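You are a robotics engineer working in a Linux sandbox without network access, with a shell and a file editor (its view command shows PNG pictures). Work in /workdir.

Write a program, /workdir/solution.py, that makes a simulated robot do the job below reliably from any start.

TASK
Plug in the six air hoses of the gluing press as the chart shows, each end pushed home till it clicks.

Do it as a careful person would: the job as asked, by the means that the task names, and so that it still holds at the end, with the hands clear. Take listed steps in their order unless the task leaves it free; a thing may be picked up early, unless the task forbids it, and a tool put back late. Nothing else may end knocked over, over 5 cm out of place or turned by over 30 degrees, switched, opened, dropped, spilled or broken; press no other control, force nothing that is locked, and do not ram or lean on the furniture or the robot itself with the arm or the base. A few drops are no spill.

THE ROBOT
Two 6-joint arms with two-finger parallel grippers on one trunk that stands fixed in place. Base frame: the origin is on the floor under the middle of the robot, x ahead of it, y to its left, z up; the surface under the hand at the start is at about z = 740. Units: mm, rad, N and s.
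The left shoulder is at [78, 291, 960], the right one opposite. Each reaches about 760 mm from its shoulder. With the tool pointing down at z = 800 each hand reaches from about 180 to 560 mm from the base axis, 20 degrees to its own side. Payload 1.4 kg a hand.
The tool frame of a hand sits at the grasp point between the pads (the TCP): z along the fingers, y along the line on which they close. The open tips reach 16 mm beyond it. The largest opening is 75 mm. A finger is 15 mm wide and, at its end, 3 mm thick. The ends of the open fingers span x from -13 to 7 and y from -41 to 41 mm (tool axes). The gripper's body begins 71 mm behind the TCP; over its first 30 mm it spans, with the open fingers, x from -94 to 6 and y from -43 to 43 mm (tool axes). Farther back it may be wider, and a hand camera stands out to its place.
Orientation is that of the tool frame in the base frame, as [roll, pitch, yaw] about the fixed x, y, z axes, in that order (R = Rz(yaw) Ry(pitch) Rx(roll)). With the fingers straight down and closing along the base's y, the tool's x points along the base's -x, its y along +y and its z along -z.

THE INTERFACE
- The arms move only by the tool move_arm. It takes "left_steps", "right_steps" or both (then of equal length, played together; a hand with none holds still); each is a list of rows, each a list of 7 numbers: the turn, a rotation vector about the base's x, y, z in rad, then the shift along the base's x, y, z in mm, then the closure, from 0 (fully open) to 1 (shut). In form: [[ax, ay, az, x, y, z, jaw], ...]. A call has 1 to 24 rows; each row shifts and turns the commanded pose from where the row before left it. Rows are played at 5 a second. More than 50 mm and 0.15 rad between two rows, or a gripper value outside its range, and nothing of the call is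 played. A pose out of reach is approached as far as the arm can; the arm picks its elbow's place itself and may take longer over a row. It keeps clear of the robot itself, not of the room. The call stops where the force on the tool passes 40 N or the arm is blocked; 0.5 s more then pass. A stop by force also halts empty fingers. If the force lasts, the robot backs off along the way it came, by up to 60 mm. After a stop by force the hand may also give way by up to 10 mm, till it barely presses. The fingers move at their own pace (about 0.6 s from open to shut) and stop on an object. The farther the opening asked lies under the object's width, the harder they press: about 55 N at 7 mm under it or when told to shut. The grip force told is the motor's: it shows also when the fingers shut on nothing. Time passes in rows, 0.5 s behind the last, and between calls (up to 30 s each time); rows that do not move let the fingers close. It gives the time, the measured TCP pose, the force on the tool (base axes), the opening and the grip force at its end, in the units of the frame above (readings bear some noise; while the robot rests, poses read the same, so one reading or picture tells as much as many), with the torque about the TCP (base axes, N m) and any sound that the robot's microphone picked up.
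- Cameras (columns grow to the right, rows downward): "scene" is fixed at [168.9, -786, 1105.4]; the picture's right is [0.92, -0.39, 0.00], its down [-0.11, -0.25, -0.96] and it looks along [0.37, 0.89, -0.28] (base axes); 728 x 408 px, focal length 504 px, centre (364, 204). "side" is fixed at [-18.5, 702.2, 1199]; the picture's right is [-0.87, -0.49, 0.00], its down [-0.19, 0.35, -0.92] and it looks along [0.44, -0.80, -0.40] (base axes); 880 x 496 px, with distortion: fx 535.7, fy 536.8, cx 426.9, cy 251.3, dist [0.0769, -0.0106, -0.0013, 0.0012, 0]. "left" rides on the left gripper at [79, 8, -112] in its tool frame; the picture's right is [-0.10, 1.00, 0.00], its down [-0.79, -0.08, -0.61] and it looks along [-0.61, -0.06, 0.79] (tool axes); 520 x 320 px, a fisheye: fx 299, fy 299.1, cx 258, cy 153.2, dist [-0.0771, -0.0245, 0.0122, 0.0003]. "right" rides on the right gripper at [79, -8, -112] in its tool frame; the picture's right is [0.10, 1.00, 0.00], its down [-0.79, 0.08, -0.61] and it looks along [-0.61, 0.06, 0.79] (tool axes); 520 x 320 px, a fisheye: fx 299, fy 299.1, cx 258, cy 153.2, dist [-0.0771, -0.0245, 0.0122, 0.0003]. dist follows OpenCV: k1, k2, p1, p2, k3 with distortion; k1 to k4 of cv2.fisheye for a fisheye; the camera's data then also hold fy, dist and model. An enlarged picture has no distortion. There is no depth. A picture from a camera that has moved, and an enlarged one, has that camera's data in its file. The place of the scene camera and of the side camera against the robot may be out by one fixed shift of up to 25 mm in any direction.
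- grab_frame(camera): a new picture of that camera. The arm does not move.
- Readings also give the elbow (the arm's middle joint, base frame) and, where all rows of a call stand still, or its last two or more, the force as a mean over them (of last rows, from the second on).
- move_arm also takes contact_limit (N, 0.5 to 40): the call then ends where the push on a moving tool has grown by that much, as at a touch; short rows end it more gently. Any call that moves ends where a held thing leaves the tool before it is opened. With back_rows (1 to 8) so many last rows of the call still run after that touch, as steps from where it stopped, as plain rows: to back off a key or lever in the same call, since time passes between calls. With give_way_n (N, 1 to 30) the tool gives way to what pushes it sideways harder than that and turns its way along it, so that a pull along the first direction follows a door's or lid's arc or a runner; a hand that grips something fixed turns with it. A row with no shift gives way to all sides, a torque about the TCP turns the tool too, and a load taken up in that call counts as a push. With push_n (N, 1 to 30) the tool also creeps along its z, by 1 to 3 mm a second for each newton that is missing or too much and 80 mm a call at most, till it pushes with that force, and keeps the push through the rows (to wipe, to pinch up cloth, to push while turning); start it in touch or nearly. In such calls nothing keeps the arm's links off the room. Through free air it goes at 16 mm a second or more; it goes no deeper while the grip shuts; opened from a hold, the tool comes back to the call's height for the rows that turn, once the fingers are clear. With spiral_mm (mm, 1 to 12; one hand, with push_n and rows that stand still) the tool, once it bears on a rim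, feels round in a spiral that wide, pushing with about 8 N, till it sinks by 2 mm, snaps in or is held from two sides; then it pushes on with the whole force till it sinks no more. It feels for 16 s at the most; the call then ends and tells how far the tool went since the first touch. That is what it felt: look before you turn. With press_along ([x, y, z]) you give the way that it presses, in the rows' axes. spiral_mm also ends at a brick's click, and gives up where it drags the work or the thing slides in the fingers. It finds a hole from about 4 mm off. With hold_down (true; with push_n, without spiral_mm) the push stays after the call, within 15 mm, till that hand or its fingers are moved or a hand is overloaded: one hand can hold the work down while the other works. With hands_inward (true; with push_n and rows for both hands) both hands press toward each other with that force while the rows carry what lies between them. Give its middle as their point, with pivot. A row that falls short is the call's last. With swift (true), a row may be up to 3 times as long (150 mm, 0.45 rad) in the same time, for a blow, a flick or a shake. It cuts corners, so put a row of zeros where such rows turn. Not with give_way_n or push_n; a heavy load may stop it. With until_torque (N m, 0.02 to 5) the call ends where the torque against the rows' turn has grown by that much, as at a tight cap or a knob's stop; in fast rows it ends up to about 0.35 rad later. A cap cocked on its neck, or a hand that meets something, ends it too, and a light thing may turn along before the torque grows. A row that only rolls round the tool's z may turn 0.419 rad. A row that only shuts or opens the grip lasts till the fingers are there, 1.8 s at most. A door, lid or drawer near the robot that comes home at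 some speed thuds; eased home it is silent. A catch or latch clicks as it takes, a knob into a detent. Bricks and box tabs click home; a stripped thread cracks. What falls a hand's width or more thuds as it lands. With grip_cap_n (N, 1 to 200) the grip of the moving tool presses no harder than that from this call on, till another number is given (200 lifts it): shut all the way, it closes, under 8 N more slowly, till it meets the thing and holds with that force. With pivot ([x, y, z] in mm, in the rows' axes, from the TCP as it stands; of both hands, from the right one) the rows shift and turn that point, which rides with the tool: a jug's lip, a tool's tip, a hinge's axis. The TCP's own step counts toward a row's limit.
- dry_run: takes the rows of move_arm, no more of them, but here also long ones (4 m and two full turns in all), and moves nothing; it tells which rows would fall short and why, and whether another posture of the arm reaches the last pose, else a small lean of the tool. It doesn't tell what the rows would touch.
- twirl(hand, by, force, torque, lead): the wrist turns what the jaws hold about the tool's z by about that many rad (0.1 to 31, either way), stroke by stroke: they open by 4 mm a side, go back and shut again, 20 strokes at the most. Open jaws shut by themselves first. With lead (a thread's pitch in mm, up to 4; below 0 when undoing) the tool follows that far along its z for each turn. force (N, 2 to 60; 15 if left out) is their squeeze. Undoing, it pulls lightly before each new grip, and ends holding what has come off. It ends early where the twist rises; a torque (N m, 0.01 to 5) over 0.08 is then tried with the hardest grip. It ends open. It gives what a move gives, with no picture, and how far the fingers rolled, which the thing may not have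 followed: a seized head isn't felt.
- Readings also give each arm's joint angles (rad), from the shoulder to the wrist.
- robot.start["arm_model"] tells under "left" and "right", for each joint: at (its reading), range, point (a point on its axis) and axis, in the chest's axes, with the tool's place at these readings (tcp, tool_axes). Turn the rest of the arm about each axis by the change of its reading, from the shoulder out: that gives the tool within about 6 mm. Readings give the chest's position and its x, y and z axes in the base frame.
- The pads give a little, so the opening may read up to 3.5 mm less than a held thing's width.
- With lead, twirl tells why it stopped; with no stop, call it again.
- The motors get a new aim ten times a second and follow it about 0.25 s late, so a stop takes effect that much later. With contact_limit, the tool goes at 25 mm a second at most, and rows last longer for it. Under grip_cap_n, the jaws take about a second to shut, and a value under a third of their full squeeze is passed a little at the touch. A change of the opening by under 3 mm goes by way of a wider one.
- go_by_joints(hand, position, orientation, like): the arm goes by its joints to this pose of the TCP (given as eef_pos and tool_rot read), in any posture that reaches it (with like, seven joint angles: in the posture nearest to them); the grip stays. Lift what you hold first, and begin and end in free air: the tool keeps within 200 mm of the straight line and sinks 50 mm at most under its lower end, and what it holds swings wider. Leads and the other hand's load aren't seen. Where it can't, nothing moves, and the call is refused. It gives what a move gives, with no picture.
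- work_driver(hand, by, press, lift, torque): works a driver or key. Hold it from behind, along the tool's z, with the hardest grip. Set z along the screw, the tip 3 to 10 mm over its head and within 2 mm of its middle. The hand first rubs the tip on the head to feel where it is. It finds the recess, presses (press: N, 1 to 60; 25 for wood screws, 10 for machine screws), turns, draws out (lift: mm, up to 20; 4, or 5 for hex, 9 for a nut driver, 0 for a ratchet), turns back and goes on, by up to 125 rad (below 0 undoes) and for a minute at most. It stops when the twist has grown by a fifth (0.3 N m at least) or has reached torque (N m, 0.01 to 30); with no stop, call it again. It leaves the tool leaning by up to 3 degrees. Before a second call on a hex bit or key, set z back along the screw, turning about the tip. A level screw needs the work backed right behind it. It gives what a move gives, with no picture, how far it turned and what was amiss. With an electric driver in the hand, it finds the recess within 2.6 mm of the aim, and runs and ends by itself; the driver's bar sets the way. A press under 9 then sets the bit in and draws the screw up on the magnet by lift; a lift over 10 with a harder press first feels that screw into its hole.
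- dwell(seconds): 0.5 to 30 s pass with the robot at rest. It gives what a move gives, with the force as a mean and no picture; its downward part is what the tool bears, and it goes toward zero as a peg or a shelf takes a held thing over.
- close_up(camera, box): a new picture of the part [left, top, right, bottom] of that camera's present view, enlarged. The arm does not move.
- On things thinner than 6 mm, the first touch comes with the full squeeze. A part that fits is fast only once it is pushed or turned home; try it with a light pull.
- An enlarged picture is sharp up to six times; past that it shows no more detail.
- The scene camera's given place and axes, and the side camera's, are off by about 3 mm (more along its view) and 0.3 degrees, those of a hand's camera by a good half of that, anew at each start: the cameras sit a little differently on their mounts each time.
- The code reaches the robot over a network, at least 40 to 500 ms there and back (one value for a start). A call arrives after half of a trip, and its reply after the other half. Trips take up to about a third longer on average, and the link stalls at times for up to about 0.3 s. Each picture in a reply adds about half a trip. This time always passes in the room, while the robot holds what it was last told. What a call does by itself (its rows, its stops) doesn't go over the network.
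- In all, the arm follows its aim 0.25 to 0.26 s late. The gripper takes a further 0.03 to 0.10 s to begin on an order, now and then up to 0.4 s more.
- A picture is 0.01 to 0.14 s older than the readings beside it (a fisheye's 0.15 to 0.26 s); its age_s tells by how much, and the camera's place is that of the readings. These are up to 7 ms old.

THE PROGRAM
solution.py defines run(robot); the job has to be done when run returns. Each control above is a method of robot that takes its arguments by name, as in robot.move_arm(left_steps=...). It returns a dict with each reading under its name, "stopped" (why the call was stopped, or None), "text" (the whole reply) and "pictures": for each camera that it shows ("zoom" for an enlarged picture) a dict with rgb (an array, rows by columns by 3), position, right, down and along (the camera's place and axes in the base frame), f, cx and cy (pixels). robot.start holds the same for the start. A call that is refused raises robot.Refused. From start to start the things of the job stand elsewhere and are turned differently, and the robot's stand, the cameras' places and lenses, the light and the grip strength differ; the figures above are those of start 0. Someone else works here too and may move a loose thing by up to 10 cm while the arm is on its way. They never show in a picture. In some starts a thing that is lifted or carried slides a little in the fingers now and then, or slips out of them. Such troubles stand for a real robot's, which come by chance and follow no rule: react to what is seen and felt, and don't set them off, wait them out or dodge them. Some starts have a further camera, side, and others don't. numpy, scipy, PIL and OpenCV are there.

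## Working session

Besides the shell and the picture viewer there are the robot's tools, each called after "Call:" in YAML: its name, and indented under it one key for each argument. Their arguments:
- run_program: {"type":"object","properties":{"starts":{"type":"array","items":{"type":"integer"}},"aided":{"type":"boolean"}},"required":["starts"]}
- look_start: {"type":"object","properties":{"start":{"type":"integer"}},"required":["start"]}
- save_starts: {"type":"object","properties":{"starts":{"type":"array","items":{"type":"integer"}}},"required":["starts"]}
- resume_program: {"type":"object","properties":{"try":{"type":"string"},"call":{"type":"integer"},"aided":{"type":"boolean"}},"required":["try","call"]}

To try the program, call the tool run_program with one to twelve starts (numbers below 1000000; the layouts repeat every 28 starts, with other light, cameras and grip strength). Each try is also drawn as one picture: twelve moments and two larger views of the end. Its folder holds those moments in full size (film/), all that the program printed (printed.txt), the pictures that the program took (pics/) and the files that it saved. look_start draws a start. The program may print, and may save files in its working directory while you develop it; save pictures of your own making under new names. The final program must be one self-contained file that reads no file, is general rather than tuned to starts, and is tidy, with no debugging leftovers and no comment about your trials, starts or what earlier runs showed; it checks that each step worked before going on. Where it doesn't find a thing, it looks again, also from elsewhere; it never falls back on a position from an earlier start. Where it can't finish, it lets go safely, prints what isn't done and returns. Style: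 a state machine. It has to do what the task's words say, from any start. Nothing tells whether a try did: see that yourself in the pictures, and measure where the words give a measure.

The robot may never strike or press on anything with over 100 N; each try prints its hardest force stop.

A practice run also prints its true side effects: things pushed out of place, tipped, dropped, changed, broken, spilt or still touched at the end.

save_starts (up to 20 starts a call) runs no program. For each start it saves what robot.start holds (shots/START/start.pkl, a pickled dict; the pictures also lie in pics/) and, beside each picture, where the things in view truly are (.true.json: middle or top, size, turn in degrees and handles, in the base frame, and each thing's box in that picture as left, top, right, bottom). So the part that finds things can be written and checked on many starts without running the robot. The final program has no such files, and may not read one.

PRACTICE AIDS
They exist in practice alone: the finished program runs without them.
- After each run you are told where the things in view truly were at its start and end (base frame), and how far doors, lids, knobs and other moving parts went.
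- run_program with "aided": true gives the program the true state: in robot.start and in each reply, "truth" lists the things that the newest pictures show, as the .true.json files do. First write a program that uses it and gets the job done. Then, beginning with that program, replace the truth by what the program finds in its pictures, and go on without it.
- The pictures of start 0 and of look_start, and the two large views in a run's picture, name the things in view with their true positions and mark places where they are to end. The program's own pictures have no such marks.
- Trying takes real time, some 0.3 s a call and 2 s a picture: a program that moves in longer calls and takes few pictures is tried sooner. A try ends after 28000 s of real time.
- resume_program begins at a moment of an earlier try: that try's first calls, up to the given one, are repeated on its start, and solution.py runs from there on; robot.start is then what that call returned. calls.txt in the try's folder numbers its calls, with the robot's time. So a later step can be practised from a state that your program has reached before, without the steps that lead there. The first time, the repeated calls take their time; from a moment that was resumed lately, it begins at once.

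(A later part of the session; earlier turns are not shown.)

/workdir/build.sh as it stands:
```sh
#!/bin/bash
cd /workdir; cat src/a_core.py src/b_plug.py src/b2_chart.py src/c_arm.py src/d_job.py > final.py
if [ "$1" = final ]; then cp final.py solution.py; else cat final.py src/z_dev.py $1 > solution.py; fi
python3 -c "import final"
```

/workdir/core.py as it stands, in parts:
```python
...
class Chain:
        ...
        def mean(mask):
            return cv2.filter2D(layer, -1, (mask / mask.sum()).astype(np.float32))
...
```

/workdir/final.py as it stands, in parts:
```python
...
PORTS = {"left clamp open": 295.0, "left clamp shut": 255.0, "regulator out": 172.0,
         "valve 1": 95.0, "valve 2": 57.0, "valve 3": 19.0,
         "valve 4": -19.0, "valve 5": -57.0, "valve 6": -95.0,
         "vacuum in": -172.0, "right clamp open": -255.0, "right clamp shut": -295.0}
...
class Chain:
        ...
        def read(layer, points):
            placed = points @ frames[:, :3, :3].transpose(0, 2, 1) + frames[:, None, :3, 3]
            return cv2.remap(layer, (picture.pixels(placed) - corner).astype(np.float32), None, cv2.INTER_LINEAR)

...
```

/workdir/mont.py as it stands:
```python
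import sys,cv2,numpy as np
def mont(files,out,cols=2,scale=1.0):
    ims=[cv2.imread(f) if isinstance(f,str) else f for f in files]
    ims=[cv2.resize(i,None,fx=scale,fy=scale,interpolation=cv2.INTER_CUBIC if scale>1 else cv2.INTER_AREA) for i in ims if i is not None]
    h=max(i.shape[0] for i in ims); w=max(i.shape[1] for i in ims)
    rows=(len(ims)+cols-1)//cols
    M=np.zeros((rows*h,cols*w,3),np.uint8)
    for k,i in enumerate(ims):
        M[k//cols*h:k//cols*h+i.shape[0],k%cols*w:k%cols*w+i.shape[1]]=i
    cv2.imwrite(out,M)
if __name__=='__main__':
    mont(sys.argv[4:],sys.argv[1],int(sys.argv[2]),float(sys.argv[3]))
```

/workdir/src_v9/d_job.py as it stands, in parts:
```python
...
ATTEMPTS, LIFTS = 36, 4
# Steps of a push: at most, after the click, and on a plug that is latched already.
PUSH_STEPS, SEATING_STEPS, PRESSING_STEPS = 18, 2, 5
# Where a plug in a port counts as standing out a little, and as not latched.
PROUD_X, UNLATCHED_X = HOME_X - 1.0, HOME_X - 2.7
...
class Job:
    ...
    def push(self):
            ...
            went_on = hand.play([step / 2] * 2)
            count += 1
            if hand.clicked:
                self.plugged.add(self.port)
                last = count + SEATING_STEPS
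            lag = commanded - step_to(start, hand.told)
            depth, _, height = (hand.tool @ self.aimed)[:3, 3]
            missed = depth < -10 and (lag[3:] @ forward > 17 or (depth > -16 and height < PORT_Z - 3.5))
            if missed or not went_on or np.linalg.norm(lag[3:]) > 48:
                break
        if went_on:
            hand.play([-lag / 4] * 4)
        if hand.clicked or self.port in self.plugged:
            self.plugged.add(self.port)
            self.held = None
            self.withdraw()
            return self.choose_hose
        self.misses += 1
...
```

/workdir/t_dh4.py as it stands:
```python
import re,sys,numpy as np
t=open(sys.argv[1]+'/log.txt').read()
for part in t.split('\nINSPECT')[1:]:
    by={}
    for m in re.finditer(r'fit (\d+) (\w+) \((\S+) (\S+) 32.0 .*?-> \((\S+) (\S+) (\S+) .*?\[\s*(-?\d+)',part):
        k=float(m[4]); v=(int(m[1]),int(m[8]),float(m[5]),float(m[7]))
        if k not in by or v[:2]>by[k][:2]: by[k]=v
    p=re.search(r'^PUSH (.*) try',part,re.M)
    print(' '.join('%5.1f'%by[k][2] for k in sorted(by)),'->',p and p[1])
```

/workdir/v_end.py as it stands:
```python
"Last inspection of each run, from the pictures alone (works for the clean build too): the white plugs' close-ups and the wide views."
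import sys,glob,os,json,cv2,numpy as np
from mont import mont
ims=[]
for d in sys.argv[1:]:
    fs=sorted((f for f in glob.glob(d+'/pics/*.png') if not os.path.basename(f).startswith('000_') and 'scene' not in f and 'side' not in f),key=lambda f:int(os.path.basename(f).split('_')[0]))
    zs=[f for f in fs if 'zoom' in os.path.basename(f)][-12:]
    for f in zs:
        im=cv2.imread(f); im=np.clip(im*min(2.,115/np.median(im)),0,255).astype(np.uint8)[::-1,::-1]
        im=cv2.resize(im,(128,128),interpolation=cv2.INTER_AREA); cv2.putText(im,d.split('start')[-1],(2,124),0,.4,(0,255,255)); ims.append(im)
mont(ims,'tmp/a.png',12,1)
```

```bash
cd /workdir && ./build.sh final; python3 t_dh3.py 'runs/034_*'; cat > t_peak.py <<'EOF'
import re,sys,glob,numpy as np
num=r'(-?\d+\.?\d*)'
for f in sorted(sum((glob.glob(p+'/log.txt') for p in sys.argv[1:]),[])):
    st='';out=[]
    for l in open(f):
        if l[0].isupper(): st=l.split(' try')[0]
        m=re.search(r'F \[([^\]]*)\]',l)
        if m:
            F=np.linalg.norm([float(v) for v in re.findall(num,m[1])])
            if F>26: out.append('%s %s:%.0f'%(st,l.split()[0],F))
    print(f[5:17],out)
EOF
python3 t_peak.py 'runs/034_*' 'runs/030_*'
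python3 - <<'EOF'
import re
for r in ('033_start293','034_start293','033_start299','034_start299'):
    L=[l.split() for l in open(f'/workdir/runs/{r}/calls.txt') if l[0].isdigit()]
    t=[float(l[1]) for l in L]; k=[l[3] for l in L]; print(r)
    i=0
    while i<len(L):
        j=i
        while j<len(L) and k[j]=='move_arm': j+=1
        if j-i>=11 and k[i-1]=='close_up': print('  ',L[i][0],'%4.0fs'%t[i],' '.join('%.1f'%(t[n]-t[n-1]) for n in range(i+1,j)))
        i=j+1
EOF
```

```text
runs/034_start293/log.txt 2 inspections 14 pushes -1.3/0 -1.2/0 -1.2/0 -1.2/0 -1.2/0 -1.3/0 -0.8/0 -0.9/0 -1.5/0 -1.2/0 -2.3/0 -1.1/0
runs/034_start299/log.txt 1 inspections 12 pushes -1.3/0 -1.1/0 -1.4/0 -0.9/0 -0.8/0 -1.0/0 -1.0/0 -1.3/0 -1.2/0 -1.2/0 -1.2/0 -1.2/0
0.0 24 depth [-2.3 -1.4 -1.2 -0.9] short 4% |F| med/max [22. 29.] Fx [18. 23.]
030_start252 ['PUSH valve 3 green 244:26']
030_start253 []
030_start256 []
030_start258 []
030_start260 []
030_start262 ['PUSH left clamp shut red 348:28']
034_start293 ['PUSH vacuum in black 49:27', 'PUSH left clamp shut red 381:29']
034_start299 []
033_start293
   38   85s 1.1 1.1 1.2 1.1 1.2 1.1 1.1 1.1 1.2 1.1 1.5 2.0 1.4 2.7
   70  131s 1.2 1.1 1.2 1.2 1.1 1.1 1.2 1.1 1.1 1.2 1.1 1.1 1.6 1.1 1.4 3.5 2.5
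   105  183s 1.1 1.2 1.1 1.1 1.2 1.1 1.1 1.2 1.1 1.1 1.2 1.1 1.6 1.9 1.4 2.7
   139  232s 1.1 1.2 1.1 1.2 1.1 1.2 1.1 1.1 1.2 1.1 1.1 1.2 1.6 2.0 1.3 2.8
   174  297s 1.1 1.1 1.2 1.1 1.2 1.1 1.1 1.2 1.1 1.1 1.1 1.6 2.0 1.3 3.0
   230  392s 1.2 1.1 1.1 1.1 1.2 1.1 1.2 1.1 1.1 1.2 1.2 1.1 1.2 1.6 1.9 1.4 3.9 2.3
   266  461s 1.2 1.1 1.1 1.2 1.2 1.1 1.2 1.1 1.1 1.2 1.1 1.2 1.5 1.2 1.3 3.8
   300  510s 1.1 1.2 1.1 1.2 1.1 1.1 1.2 1.1 1.2 1.1 1.1 1.6 1.4 1.4 2.5
   360  640s 1.1 1.1 1.2 1.1 1.1 1.4 1.1 1.2 1.2 1.1 1.1 1.2 1.5 2.0 1.3 3.6
   395  692s 1.2 1.1 1.2 1.1 1.1 1.2 1.1 1.1 1.2 1.1 1.1 1.2 1.5 2.0 1.3 3.4
   460  842s 1.1 1.2 1.2 1.1 1.2 1.1 1.2 1.1 1.1 1.2 1.1 1.1 1.2 1.6 1.1 1.4 3.9
   499  899s 1.1 1.2 1.1 1.1 1.1 1.2 1.1 1.2 1.1 1.2 1.1 1.1 1.6 1.4 1.3 3.0
034_start293
   38   85s 1.1 1.1 1.2 1.1 1.2 1.1 1.1 1.1 1.2 1.1 1.1 1.6 1.1 1.3 2.8
   71  132s 1.1 1.2 1.1 1.1 1.2 1.1 1.1 1.2 1.1 1.1 1.2 1.1 1.5 1.2 1.3 3.7 2.6
   107  186s 1.1 1.2 1.1 1.1 1.2 1.1 1.1 1.2 1.1 1.2 1.1 1.1 1.2 1.5 1.1 1.4 2.7
   141  234s 1.1 1.1 1.2 1.1 1.2 1.1 1.1 1.1 1.2 1.1 1.1 1.2 1.5 2.0 1.3 2.7
   176  297s 1.1 1.1 1.2 1.1 1.1 1.2 1.1 1.1 1.3 1.1 1.2 1.1 1.5 1.2 1.3 3.0
   235  392s 1.1 1.2 1.3 1.2 1.1 1.1 1.1 1.2 1.1 1.2 1.2 1.1 1.1 1.2 1.5 2.0 1.3 4.0 2.3
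   273  463s 1.1 1.1 1.2 1.1 1.2 1.1 1.2 1.1 1.1 1.2 1.1 1.2 1.1 1.5 1.2 1.3 3.7
   307  512s 1.1 1.2 1.1 1.1 1.1 1.2 1.1 1.2 1.1 1.2 1.1 1.5 1.1 1.4 2.7
   367  642s 1.1 1.1 1.1 1.2 1.1 1.1 1.2 1.1 1.1 1.2 1.1 1.1 1.2 1.1 1.5 2.0 1.4 3.5
   404  699s 1.1 1.2 1.1 1.1 1.2 1.1 1.2 1.3 1.1 1.1 1.2 1.1 1.1 1.2 1.5 1.2 1.3 4.5 2.2
   488  871s 1.1 1.3 1.1 1.1 1.2 1.1 1.2 1.1 1.2 1.1 1.2 1.1 1.2 1.2 1.1 1.6 1.1 1.3 3.8
   527  927s 1.2 1.1 1.1 1.2 1.1 1.2 1.1 1.1 1.2 1.1 1.1 1.2 1.5 1.1 1.4 2.9
033_start299
   39   87s 1.1 1.1 1.1 1.2 1.1 1.1 1.2 1.1 1.1 1.2 1.5 1.1 1.4 2.7
   72  132s 1.2 1.1 1.1 1.1 1.3 1.1 1.1 1.2 1.1 1.1 1.1 1.6 1.1 1.3 3.6 2.4
   107  186s 1.2 1.1 1.1 1.2 1.1 1.1 1.2 1.1 1.1 1.2 1.1 1.1 1.6 1.1 1.3 3.0
   141  235s 1.1 1.2 1.1 1.1 1.1 1.2 1.1 1.1 1.2 1.1 1.1 1.1 1.2 1.5 1.2 1.3 2.5
   188  321s 1.1 1.2 1.1 1.2 1.1 1.1 1.2 1.1 1.1 1.2 1.1 1.2 1.1 1.6 1.2 1.3 2.9
   246  420s 1.1 1.2 1.1 1.2 1.1 1.1 1.1 1.2 1.1 1.1 1.4 1.1 1.1 1.6 1.1 1.3 4.2 1.9
   283  486s 1.1 1.2 1.2 1.1 1.1 1.2 1.1 1.1 1.2 1.1 1.1 1.2 1.1 1.8 1.1 1.4 3.7
   317  539s 1.1 1.1 1.2 1.1 1.1 1.2 1.1 1.1 1.2 1.1 1.1 1.6 1.1 1.3 3.2
   376  672s 1.1 1.2 1.1 1.1 1.2 1.1 1.1 1.2 1.1 1.1 1.2 1.1 1.1 1.6 1.2 1.3 3.6
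   408  712s 2.5 1.1 2.6 1.5 4.1 3.2 2.1 1.6 1.3 2.2
   437  765s 1.1 1.2 1.1 1.1 1.2 1.1 1.1 1.2 1.1 1.1 1.2 1.1 1.3 1.2 1.1 1.5 1.1 1.6 3.1
   504  912s 1.1 1.1 1.2 1.1 1.2 1.1 1.1 1.2 1.1 1.1 1.2 1.1 1.2 1.3 1.2 1.3 3.7
   540  965s 1.2 1.1 1.1 1.1 1.2 1.1 1.1 1.1 1.2 1.1 1.1 1.6 1.4 1.3 3.0
034_start299
   39   88s 1.1 1.2 1.1 1.1 1.2 1.1 1.1 1.2 1.1 1.3 1.5 1.2 1.3 2.8
   72  133s 1.2 1.1 1.1 1.3 1.1 1.1 1.1 1.2 1.1 1.1 1.2 1.5 1.2 1.3 3.5 2.4
   106  186s 1.1 1.1 1.1 1.2 1.1 1.1 1.2 1.1 1.1 1.2 1.1 1.1 1.2 1.7 1.1 1.3 3.1
   140  237s 1.1 1.2 1.1 1.1 1.2 1.1 1.1 1.2 1.1 1.1 1.1 1.2 1.1 1.7 1.1 1.3 2.6
   175  298s 1.2 1.1 1.1 1.1 1.2 1.1 1.1 1.1 1.2 1.1 1.2 1.1 1.5 1.1 1.4 2.9
   230  391s 1.3 1.1 1.1 1.2 1.1 1.1 1.2 1.1 1.1 1.2 1.1 1.1 1.2 1.1 1.5 1.2 1.3 3.9 2.4
   267  458s 1.1 1.1 1.2 1.1 1.2 1.1 1.1 1.1 1.2 1.1 1.1 1.1 1.2 1.5 1.5 1.3 3.8
   301  511s 1.1 1.2 1.1 1.2 1.1 1.1 1.1 1.2 1.1 1.1 1.2 1.1 1.5 1.1 1.4 3.1
   364  646s 1.1 1.1 1.1 1.2 1.1 1.1 1.2 1.1 1.1 1.3 1.1 1.5 1.2 1.3 3.5
   399  699s 1.2 1.1 1.1 1.1 1.2 1.1 1.2 1.1 1.1 1.1 1.2 1.6 1.2 1.3 3.1
   464  840s 1.1 1.1 1.2 1.1 1.1 1.2 1.1 1.1 1.1 1.2 1.1 1.5 1.1 1.4 3.7
   527  951s 1.1 1.2 1.1 1.1 1.2 1.2 1.1 1.2 1.1 1.1 1.2 1.1 1.2 1.5 1.1 1.4 2.9
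```

```bash
cd /workdir && cat runs/034_start293/printed.txt; grep -E '^[A-Z]' runs/034_start293/log.txt | cut -c1-130 | tail -42; python3 t_dh4.py runs/034_start293; sed -n '/^PUSH vacuum in/,/^CHOOSE/p;/^PUSH left clamp shut/,/^CHOOSE/p' runs/034_start293/log.txt | cut -c1-140; python3 v_end.py runs/034_*
```

```text
HOVER valve 2 red try 3 t=674 n=390 sleeve -18 lean 40 flip 0 right (-98.1 -31.4 7.0 h-59 p0) carry
PICK_UP valve 2 red try 3 t=679 n=394 
CARRY valve 2 red try 3 t=689 n=398 
LINE_UP valve 2 red try 3 t=694 n=399 
PUSH valve 2 red try 3 t=696 n=403 
CHOOSE_HOSE valve 2 red try 3 t=719 n=421 
FIND_ENDS valve 2 yellow try 1 t=719 n=421 
CHOOSE_END valve 2 yellow try 1 t=727 n=430 
PLAN_LIFT right clamp shut yellow try 1 t=727 n=430 
HOVER right clamp shut yellow try 1 t=736 n=433 hose 0 lean -10 flip 0 left (-269.5 380.5 7.0 h22 p0) lift
PICK_UP right clamp shut yellow try 1 t=741 n=436 
LIFT right clamp shut yellow try 1 t=749 n=440 293.7969253802872
LAY_DOWN right clamp shut yellow try 1 t=787 n=444 
CHOOSE_HOSE right clamp shut yellow try 1 t=805 n=451 
FIND_ENDS right clamp shut yellow try 2 t=805 n=451 
CHOOSE_END right clamp shut yellow try 2 t=809 n=458 
PLAN right clamp shut yellow try 2 t=809 n=458 
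HOVER right clamp shut yellow try 2 t=817 n=459 sleeve -18 lean 40 flip 0 right (-97.3 -24.3 7.0 h43 p0) carry
PICK_UP right clamp shut yellow try 2 t=822 n=463 
CARRY right clamp shut yellow try 2 t=834 n=469 
LINE_UP right clamp shut yellow try 2 t=852 n=470 
PUSH right clamp shut yellow try 2 t=854 n=474 
LINE_UP right clamp shut yellow try 2 t=867 n=483 
PUSH right clamp shut yellow try 2 t=869 n=487 
CHOOSE_HOSE right clamp shut yellow try 2 t=893 n=506 
FIND_ENDS right clamp shut yellow try 3 t=893 n=506 
CHOOSE_END right clamp shut yellow try 3 t=898 n=513 
PLAN valve 5 yellow try 3 t=898 n=513 
HOVER valve 5 yellow try 3 t=898 n=513 sleeve -18 lean 40 flip 0 right (-98.9 12.7 7.0 h64 p0) carry
PICK_UP valve 5 yellow try 3 t=907 n=517 
CARRY valve 5 yellow try 3 t=917 n=521 
LINE_UP valve 5 yellow try 3 t=922 n=522 
PUSH valve 5 yellow try 3 t=924 n=526 
CHOOSE_HOSE valve 5 yellow try 3 t=944 n=542 
INSPECT valve 5 yellow try 3 t=944 n=542 
HOVER valve 4 white try 5 t=978 n=568 sleeve -18 lean 40 flip 0 right (-2.6 -19.0 32.0 h-0 p0) push
PICK_UP valve 4 white try 5 t=984 n=571 
PUSH valve 4 white try 5 t=990 n=574 
CHOOSE_HOSE valve 4 white try 5 t=1000 n=582 
INSPECT valve 4 white try 5 t=1000 n=582 
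FINISH valve 4 white try 5 t=1028 n=607 
END open [] {'black': 2, 'blue': 2, 'green': 3, 'white': 5, 'red': 3, 'yellow': 3}
 -1.2  -1.3  -1.2  -1.3  -1.2  -2.6  -0.8  -0.9  -1.4  -1.1  -2.4  -1.3 -> valve 4 white
 -1.3  -1.2  -1.2  -1.2  -1.2  -1.3  -0.8  -0.9  -1.5  -1.2  -2.3  -1.1 -> None
PUSH vacuum in black try 1 t=82 n=37 
   38 85s r 2 [-0.5  0.1 -0.3  4.5 -1.3 -0.5] at [ -51.2 -169.8   42.8] F [-0.5 -0.1  0.2] gap 14.2   
   39 86s r 2 [-0.1  0.1 -0.1  4.5 -0.7  0.6] at [ -45.3 -169.6   43.5] F [-2.   0.3  0.2] gap 14.2   
   40 87s r 2 [-0.   0.  -0.   4.5 -0.8  0.2] at [ -40.8 -170.8   44.1] F [-2.1 -0.7 -0.3] gap 14.2   
   41 88s r 2 [ 0.   0.1  0.   4.5 -0.1 -0.1] at [ -37.  -170.9   43.2] F [-2.6  0.   0.6] gap 14.2   
   42 90s r 2 [ 0.1  0.1  0.1  4.5 -0.   0.6] at [ -34.1 -170.7   43. ] F [-5.3 -1.   2.4] gap 14.2   
   43 91s r 2 [ 0.  -0.5 -0.1  4.4 -0.3  0.9] at [ -32.3 -171.    42.9] F [-5.5 -0.3  4.4] gap 14.2   
   44 92s r 2 [ 0.  -0.6 -0.2  4.3  0.   1.1] at [ -29.7 -171.2   43. ] F [-7.6 -0.8  4.9] gap 14.2   
   45 93s r 2 [-0.1 -0.6 -0.2  4.4  0.2  1. ] at [ -28.2 -171.7   42.9] F [-9.5  0.7  8.1] gap 14.2   
   46 94s r 2 [ 0.  -0.8 -0.1  4.3  0.6  1.1] at [ -27.4 -171.8   42.6] F [-13.4  -0.8   9.9] gap 14.2   
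   47 95s r 2 [ 0.2 -0.9 -0.2  4.3  0.8  1.3] at [ -24.2 -171.5   42.3] F [-9.1  1.   9.5] gap 14.2 snap  
   48 96s r 2 [ 0.3 -0.3 -0.2  4.4  0.5  1.5] at [ -22.7 -171.5   42.7] F [-12.2  -0.9  10.2] gap 14.2   
   49 98s r 2 [ 0.4 -0.8 -0.   4.3  0.4  1.2] at [ -22.3 -171.8   41.8] F [-19.2  -1.5  18.5] gap 14.2   
   50 99s r 4 [ -1.6   5.4   0.9 -21.5  -1.3 -11.8] at [ -23.9 -170.9   42.3] F [-4.1  0.2  5.2] gap 14.2   
   51 100s r 1 [0. 0. 0. 0. 0. 0.] at [ -24.1 -170.8   41.7] F [-0.3 -0.3  1.5] gap 23.4   
   52 102s r 3 [  0.   -0.    0.  -12.4   0.1  65.8] at [ -38.9 -170.9  103.6] F [ 0.7 -0.8 -0.2] gap 23.4   
CHOOSE_HOSE vacuum in black try 1 t=102 n=52 
PUSH left clamp shut red try 2 t=639 n=366 
   367 642s l 2 [ 0.3  0.4  0.5  4.6  3.5 -3.8] at [-49.2 254.   40.5] F [-2.3  1.   0.6] gap 14.3   
   368 643s l 2 [ 0.1  0.1 -0.1  4.5  0.6  0.3] at [-43.6 255.   42.5] F [-1.5 -0.7 -0.2] gap 14.3   
   369 644s l 2 [ 0.1  0.1 -0.4  4.5  0.1 -1.3] at [-40.1 254.8  40. ] F [-3.4  1.   1. ] gap 14.3   
   370 645s l 2 [-0.2 -0.2  0.   4.5  0.3  1. ] at [-38.8 255.6  39.4] F [-0.1 -0.3 -1.7] gap 14.3   
   371 646s l 2 [-0.1 -0.6 -0.1  4.4 -0.4  1.6] at [-36.6 255.3  39.1] F [-5.3  1.6  2.6] gap 14.3   
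   372 647s l 2 [-0.1 -0.9 -0.1  4.3 -0.2  1.8] at [-35.8 255.6  39.1] F [-4.5 -0.2  3.9] gap 14.3   
   373 648s l 2 [ 0.1 -0.7  0.2  4.4 -0.5  1.8] at [-34.3 255.7  39.3] F [-4.6  0.2  2. ] gap 14.3   
   374 650s l 2 [ 0.1 -0.7  0.3  4.4 -0.6  1.6] at [-32.4 255.   39.1] F [-8.9  1.2  4.4] gap 14.3   
   375 651s l 2 [-0.2 -0.6  0.1  4.4  0.1  1.8] at [-31.3 255.5  39.2] F [-11.8   0.9   8. ] gap 14.3   
   376 652s l 2 [-0.3 -1.  -0.   4.3 -0.3  1.7] at [-31.  255.3  39.2] F [-12.7   1.6   9. ] gap 14.3   
   377 653s l 2 [-0.3 -1.  -0.   4.3 -0.1  1.7] at [-29.8 255.9  38.9] F [-17.9   0.5  14.1] gap 14.3   
   378 654s l 2 [-0.3 -1.  -0.1  4.3 -0.7  2. ] at [-27.7 255.6  38.7] F [-15.3   0.3  13.6] gap 14.3   
   379 655s l 2 [-0.1 -0.6 -0.2  4.4 -0.4  2.2] at [-25.9 255.3  39.1] F [-21.8   2.3  13.9] gap 14.3 snap  
   380 656s l 2 [-0.  -0.5 -0.   4.4 -0.2  1.8] at [-25.5 256.   39.5] F [-19.    0.1  12.5] gap 14.3   
   381 657s l 2 [ 0.2 -0.9 -0.   4.3 -0.8  1.5] at [-25.1 255.6  39.1] F [-23.4   1.5  17.4] gap 14.3   
   382 659s l 4 [  1.2  10.1   0.2 -37.4   4.1 -22.1] at [-27.3 255.   38.9] F [-3.1  0.5  6.5] gap 14.3   SHORT
   383 661s l 1 [0. 0. 0. 0. 0. 0.] at [-27.4 254.9  39.5] F [ 0.1  0.1 -0.4] gap 23.3   
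   384 662s l 3 [ -0.    0.    0.  -12.4  -0.1  66.1] at [-35.  256.4 102.7] F [ 0.8  1.5 -2.3] gap 23.3   
CHOOSE_HOSE left clamp shut red try 2 t=662 n=384 
```

View /workdir/runs/034_start293/film/11_1034s.png

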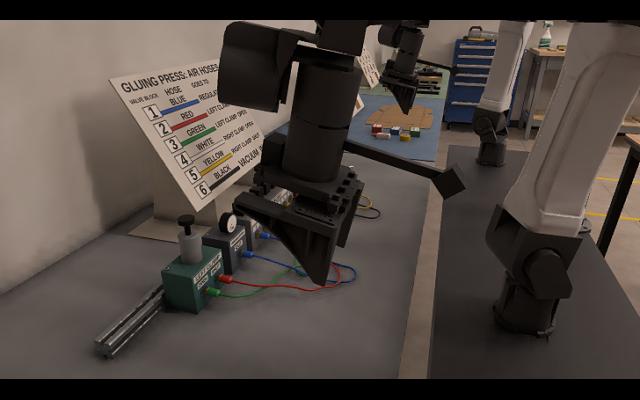

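```bash
cd /workdir && grep -hoE 'stopped in row [0-9]+ \([a-z]+ hand\): .*' runs/0{16,17,18,19,22,30,34}_*/log.txt | sed -E 's/[0-9]+/N/g; s/(left|right)/H/' | cut -c1-58 | sort | uniq -c
cat > t_dh5.py <<'EOF'
import glob,re,numpy as np,sys
from final import PORTS
num=r'(-?\d+\.?\d*)'
def vec(s): return np.array([float(v) for v in re.findall(num,s)])
R=[]
for f in sorted(sum((glob.glob(p+'/log.txt') for p in sys.argv[1:]),[])):
    t=open(f).read()
    if 'INSPECT' not in t: continue
    last=t[t.rindex('INSPECT'):]; by={}
    for m in re.finditer(r'fit (\d+) (\w+) \((\S+) (\S+) 32.0 .*?-> \((\S+) (\S+) (\S+) .*?\[\s*(-?\d+)',last):
        k=float(m[4]); v=(int(m[1]),int(m[8]),float(m[5]))
        if k not in by or v[:2]>by[k][:2]: by[k]=v
    for m in re.finditer(r'^PUSH (.*) (\w+) try.*\n(?:  seating (\d)\n)?((?:   .*\n)+)',t,re.M):
        L=[l for l in m[4].splitlines() if re.search(r' [lr] 2 \[',l)]
        i=[n for n,l in enumerate(L) if 'snap' in l]
        if not i or PORTS[m[1]] not in by: continue
        F=[np.linalg.norm(vec(re.findall(r'\[([^\]]*)\]',l)[2])) for l in L[i[0]:]]
        R.append((by[PORTS[m[1]]][2],len(F)-1,F[-1],*(F+[np.nan]*2)[:3]))
R=np.array(R)
for n in (0,1,2):
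    q=R[R[:,1]==n]; print('extra',n,len(q),'|F| at click',np.round(np.percentile(q[:,3],[10,50,90,100])))
    for a,b in ((0,13),(13,15),(15,17),(17,19),(19,22),(22,50)):
        w=q[(q[:,2]>=a)&(q[:,2]<b)]
        if len(w): print('   last F %d-%d: n=%d short %.0f%%'%(a,b,len(w),100*np.mean(w[:,0]<-1.8)))
q=R[R[:,1]==2]
for cap in (15,16,17,18,20):
    e=np.where(q[:,3]>cap,0,np.where(q[:,4]>cap,1,2)); f=q[np.arange(len(q)),3+e]
    print(cap,np.bincount(e,minlength=3),np.round(np.percentile(f,[10,50,90,100])))
EOF
python3 t_dh5.py 'runs/018_*' 'runs/019_*' 'runs/022_*' 'runs/030_*' 'runs/034_*'
```

```text
    377 stopped in row N (H hand): the force on the tool change 
    694 stopped in row N (H hand): the force on the tool changed 
    254 stopped in row N (H hand): the force on the tool changed  
      3 stopped in row N (H hand): the force on the tool passed  
      1 stopped in row N (H hand): the force on the tool passed i 
      1 stopped in row N (H hand): the held thing left the tool 
      3 stopped in row N (H hand): the held thing left the tool; 
extra 0 457 |F| at click [11. 14. 18. 32.]
   last F 0-13: n=150 short 39%
   last F 13-15: n=128 short 18%
   last F 15-17: n=97 short 7%
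   last F 17-19: n=62 short 13%
   last F 19-22: n=14 short 21%
   last F 22-50: n=6 short 67%
extra 1 36 |F| at click [13. 15. 18. 20.]
   last F 0-13: n=1 short 0%
   last F 13-15: n=2 short 0%
   last F 15-17: n=6 short 0%
   last F 17-19: n=13 short 8%
   last F 19-22: n=13 short 8%
   last F 22-50: n=1 short 0%
extra 2 60 |F| at click [12. 13. 18. 26.]
   last F 17-19: n=4 short 0%
   last F 19-22: n=25 short 0%
   last F 22-50: n=31 short 3%
15 [23 34  3] [16. 18. 21. 26.]
16 [19 32  9] [17. 18. 22. 27.]
17 [12 35 13] [18. 19. 22. 27.]
18 [ 4 40 16] [18. 20. 23. 27.]
20 [ 2 20 38] [20. 22. 24. 27.]
```

```bash
cd /workdir && for f in $(grep -l 'tool passed' runs/0{16,17,18,19,22,30,34}_*/log.txt); do echo $f; awk '/^[A-Z]/{s=$0} /tool passed/{print "  "substr(s,1,60); print p; print}{p=$0}' $f | cut -c1-190; done
```

```text
runs/017_start116/log.txt
  PICK_UP right clamp shut yellow try 3 t=918 n=490 
   493 924s r 1 [0. 0. 0. 0. 0. 0.] at [ -34.1 -294.4   41.7] F [-1.7  1.   0.1] gap 13.9   
   494 926s r 6 [  0.    0.   -0.  -29.8  -0.4  35.6] at [ -37.5 -294.1   50.2] F [-2.7 -0.2 -2.1] gap 12.5  stopped in row 4 (right hand): the force on the tool passed  
runs/019_start163/log.txt
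  FIND_ENDS valve 4 white try 16 t=2159 n=1500 
FIND_ENDS valve 4 white try 16 t=2159 n=1500 
   1501 2160s r 20 [  15.8   -5.5 -120.6 -114.9    5.3  101.8] at [-35.6  28.7  83.5] F [-1.  -3.2 -4.3] gap 74.7  stopped in row 2 (right hand): the force on the tool passed  
  FIND_ENDS valve 4 white try 29 t=2416 n=1694 
FIND_ENDS valve 4 white try 29 t=2416 n=1694 
   1695 2417s r 20 [  17.9   -3.7 -120.4 -119.1   -1.3   84.1] at [-39.5  27.6  65.6] F [-18.5 -16.8  -5.4] gap 74.8  stopped in row 3 (right hand): the force on the tool passed  
  PUSH valve 3 green try 6 t=2595 n=1828 
   1837 2603s l 2 [-0.7 -1.1  0.1  4.2 -2.6  2. ] at [-23.9  23.   38.5] F [-22.9   6.4  21.7] gap 12.8   
   1838 2605s l 2 [-1.  -0.9 -0.   4.3 -2.4  2.3] at [-26.6  22.2  40.3] F [-3.4  0.   4.8] gap 12.8  stopped in row 2 (left hand): the force on the tool passed i 
```

```bash
cd /workdir && python3 - <<'EOF'
p='src/d_job.py'; s=open(p).read()
def rep(a,b):
    global s
    assert s.count(a)==1,(s.count(a),a); s=s.replace(a,b)
rep('''# Steps of a push: at most, after the click, and on a plug that is latched already.
PUSH_STEPS, SEATING_STEPS, PRESSING_STEPS = 18, 2, 5
''','''# The most steps of a push: before the click, after it, and on a plug that is latched already; the force that seats one.
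PUSH_STEPS, SEATING_STEPS, PRESSING_STEPS, SEATING_FORCE = 18, 2, 5, 20.0
''')
rep('''            if missed or not went_on or np.linalg.norm(lag[3:]) > 48:
''','''            seated = self.port in self.plugged and np.linalg.norm(hand.force) > SEATING_FORCE
            if seated or missed or not went_on or np.linalg.norm(lag[3:]) > 48:
''')
open(p,'w').write(s)
EOF
./build.sh && timeout 400 python3 mock.py 2 | tail -1; ./build.sh final && cp -r src src_v10 && diff runs/033_start282/solution.py solution.py; awk 'length>120' solution.py | wc -l
```

```text
t 627 []
919,920c919,920
< # Steps of a push: at most, after the click, and on a plug that is latched already.
< PUSH_STEPS, SEATING_STEPS, PRESSING_STEPS = 18, 2, 5
---
> # The most steps of a push: before the click, after it, and on a plug that is latched already; the force that seats one.
> PUSH_STEPS, SEATING_STEPS, PRESSING_STEPS, SEATING_FORCE = 18, 2, 5, 20.0
1505c1505,1506
<             if missed or not went_on or np.linalg.norm(lag[3:]) > 48:
---
>             seated = self.port in self.plugged and np.linalg.norm(hand.force) > SEATING_FORCE
>             if seated or missed or not went_on or np.linalg.norm(lag[3:]) > 48:
0
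```

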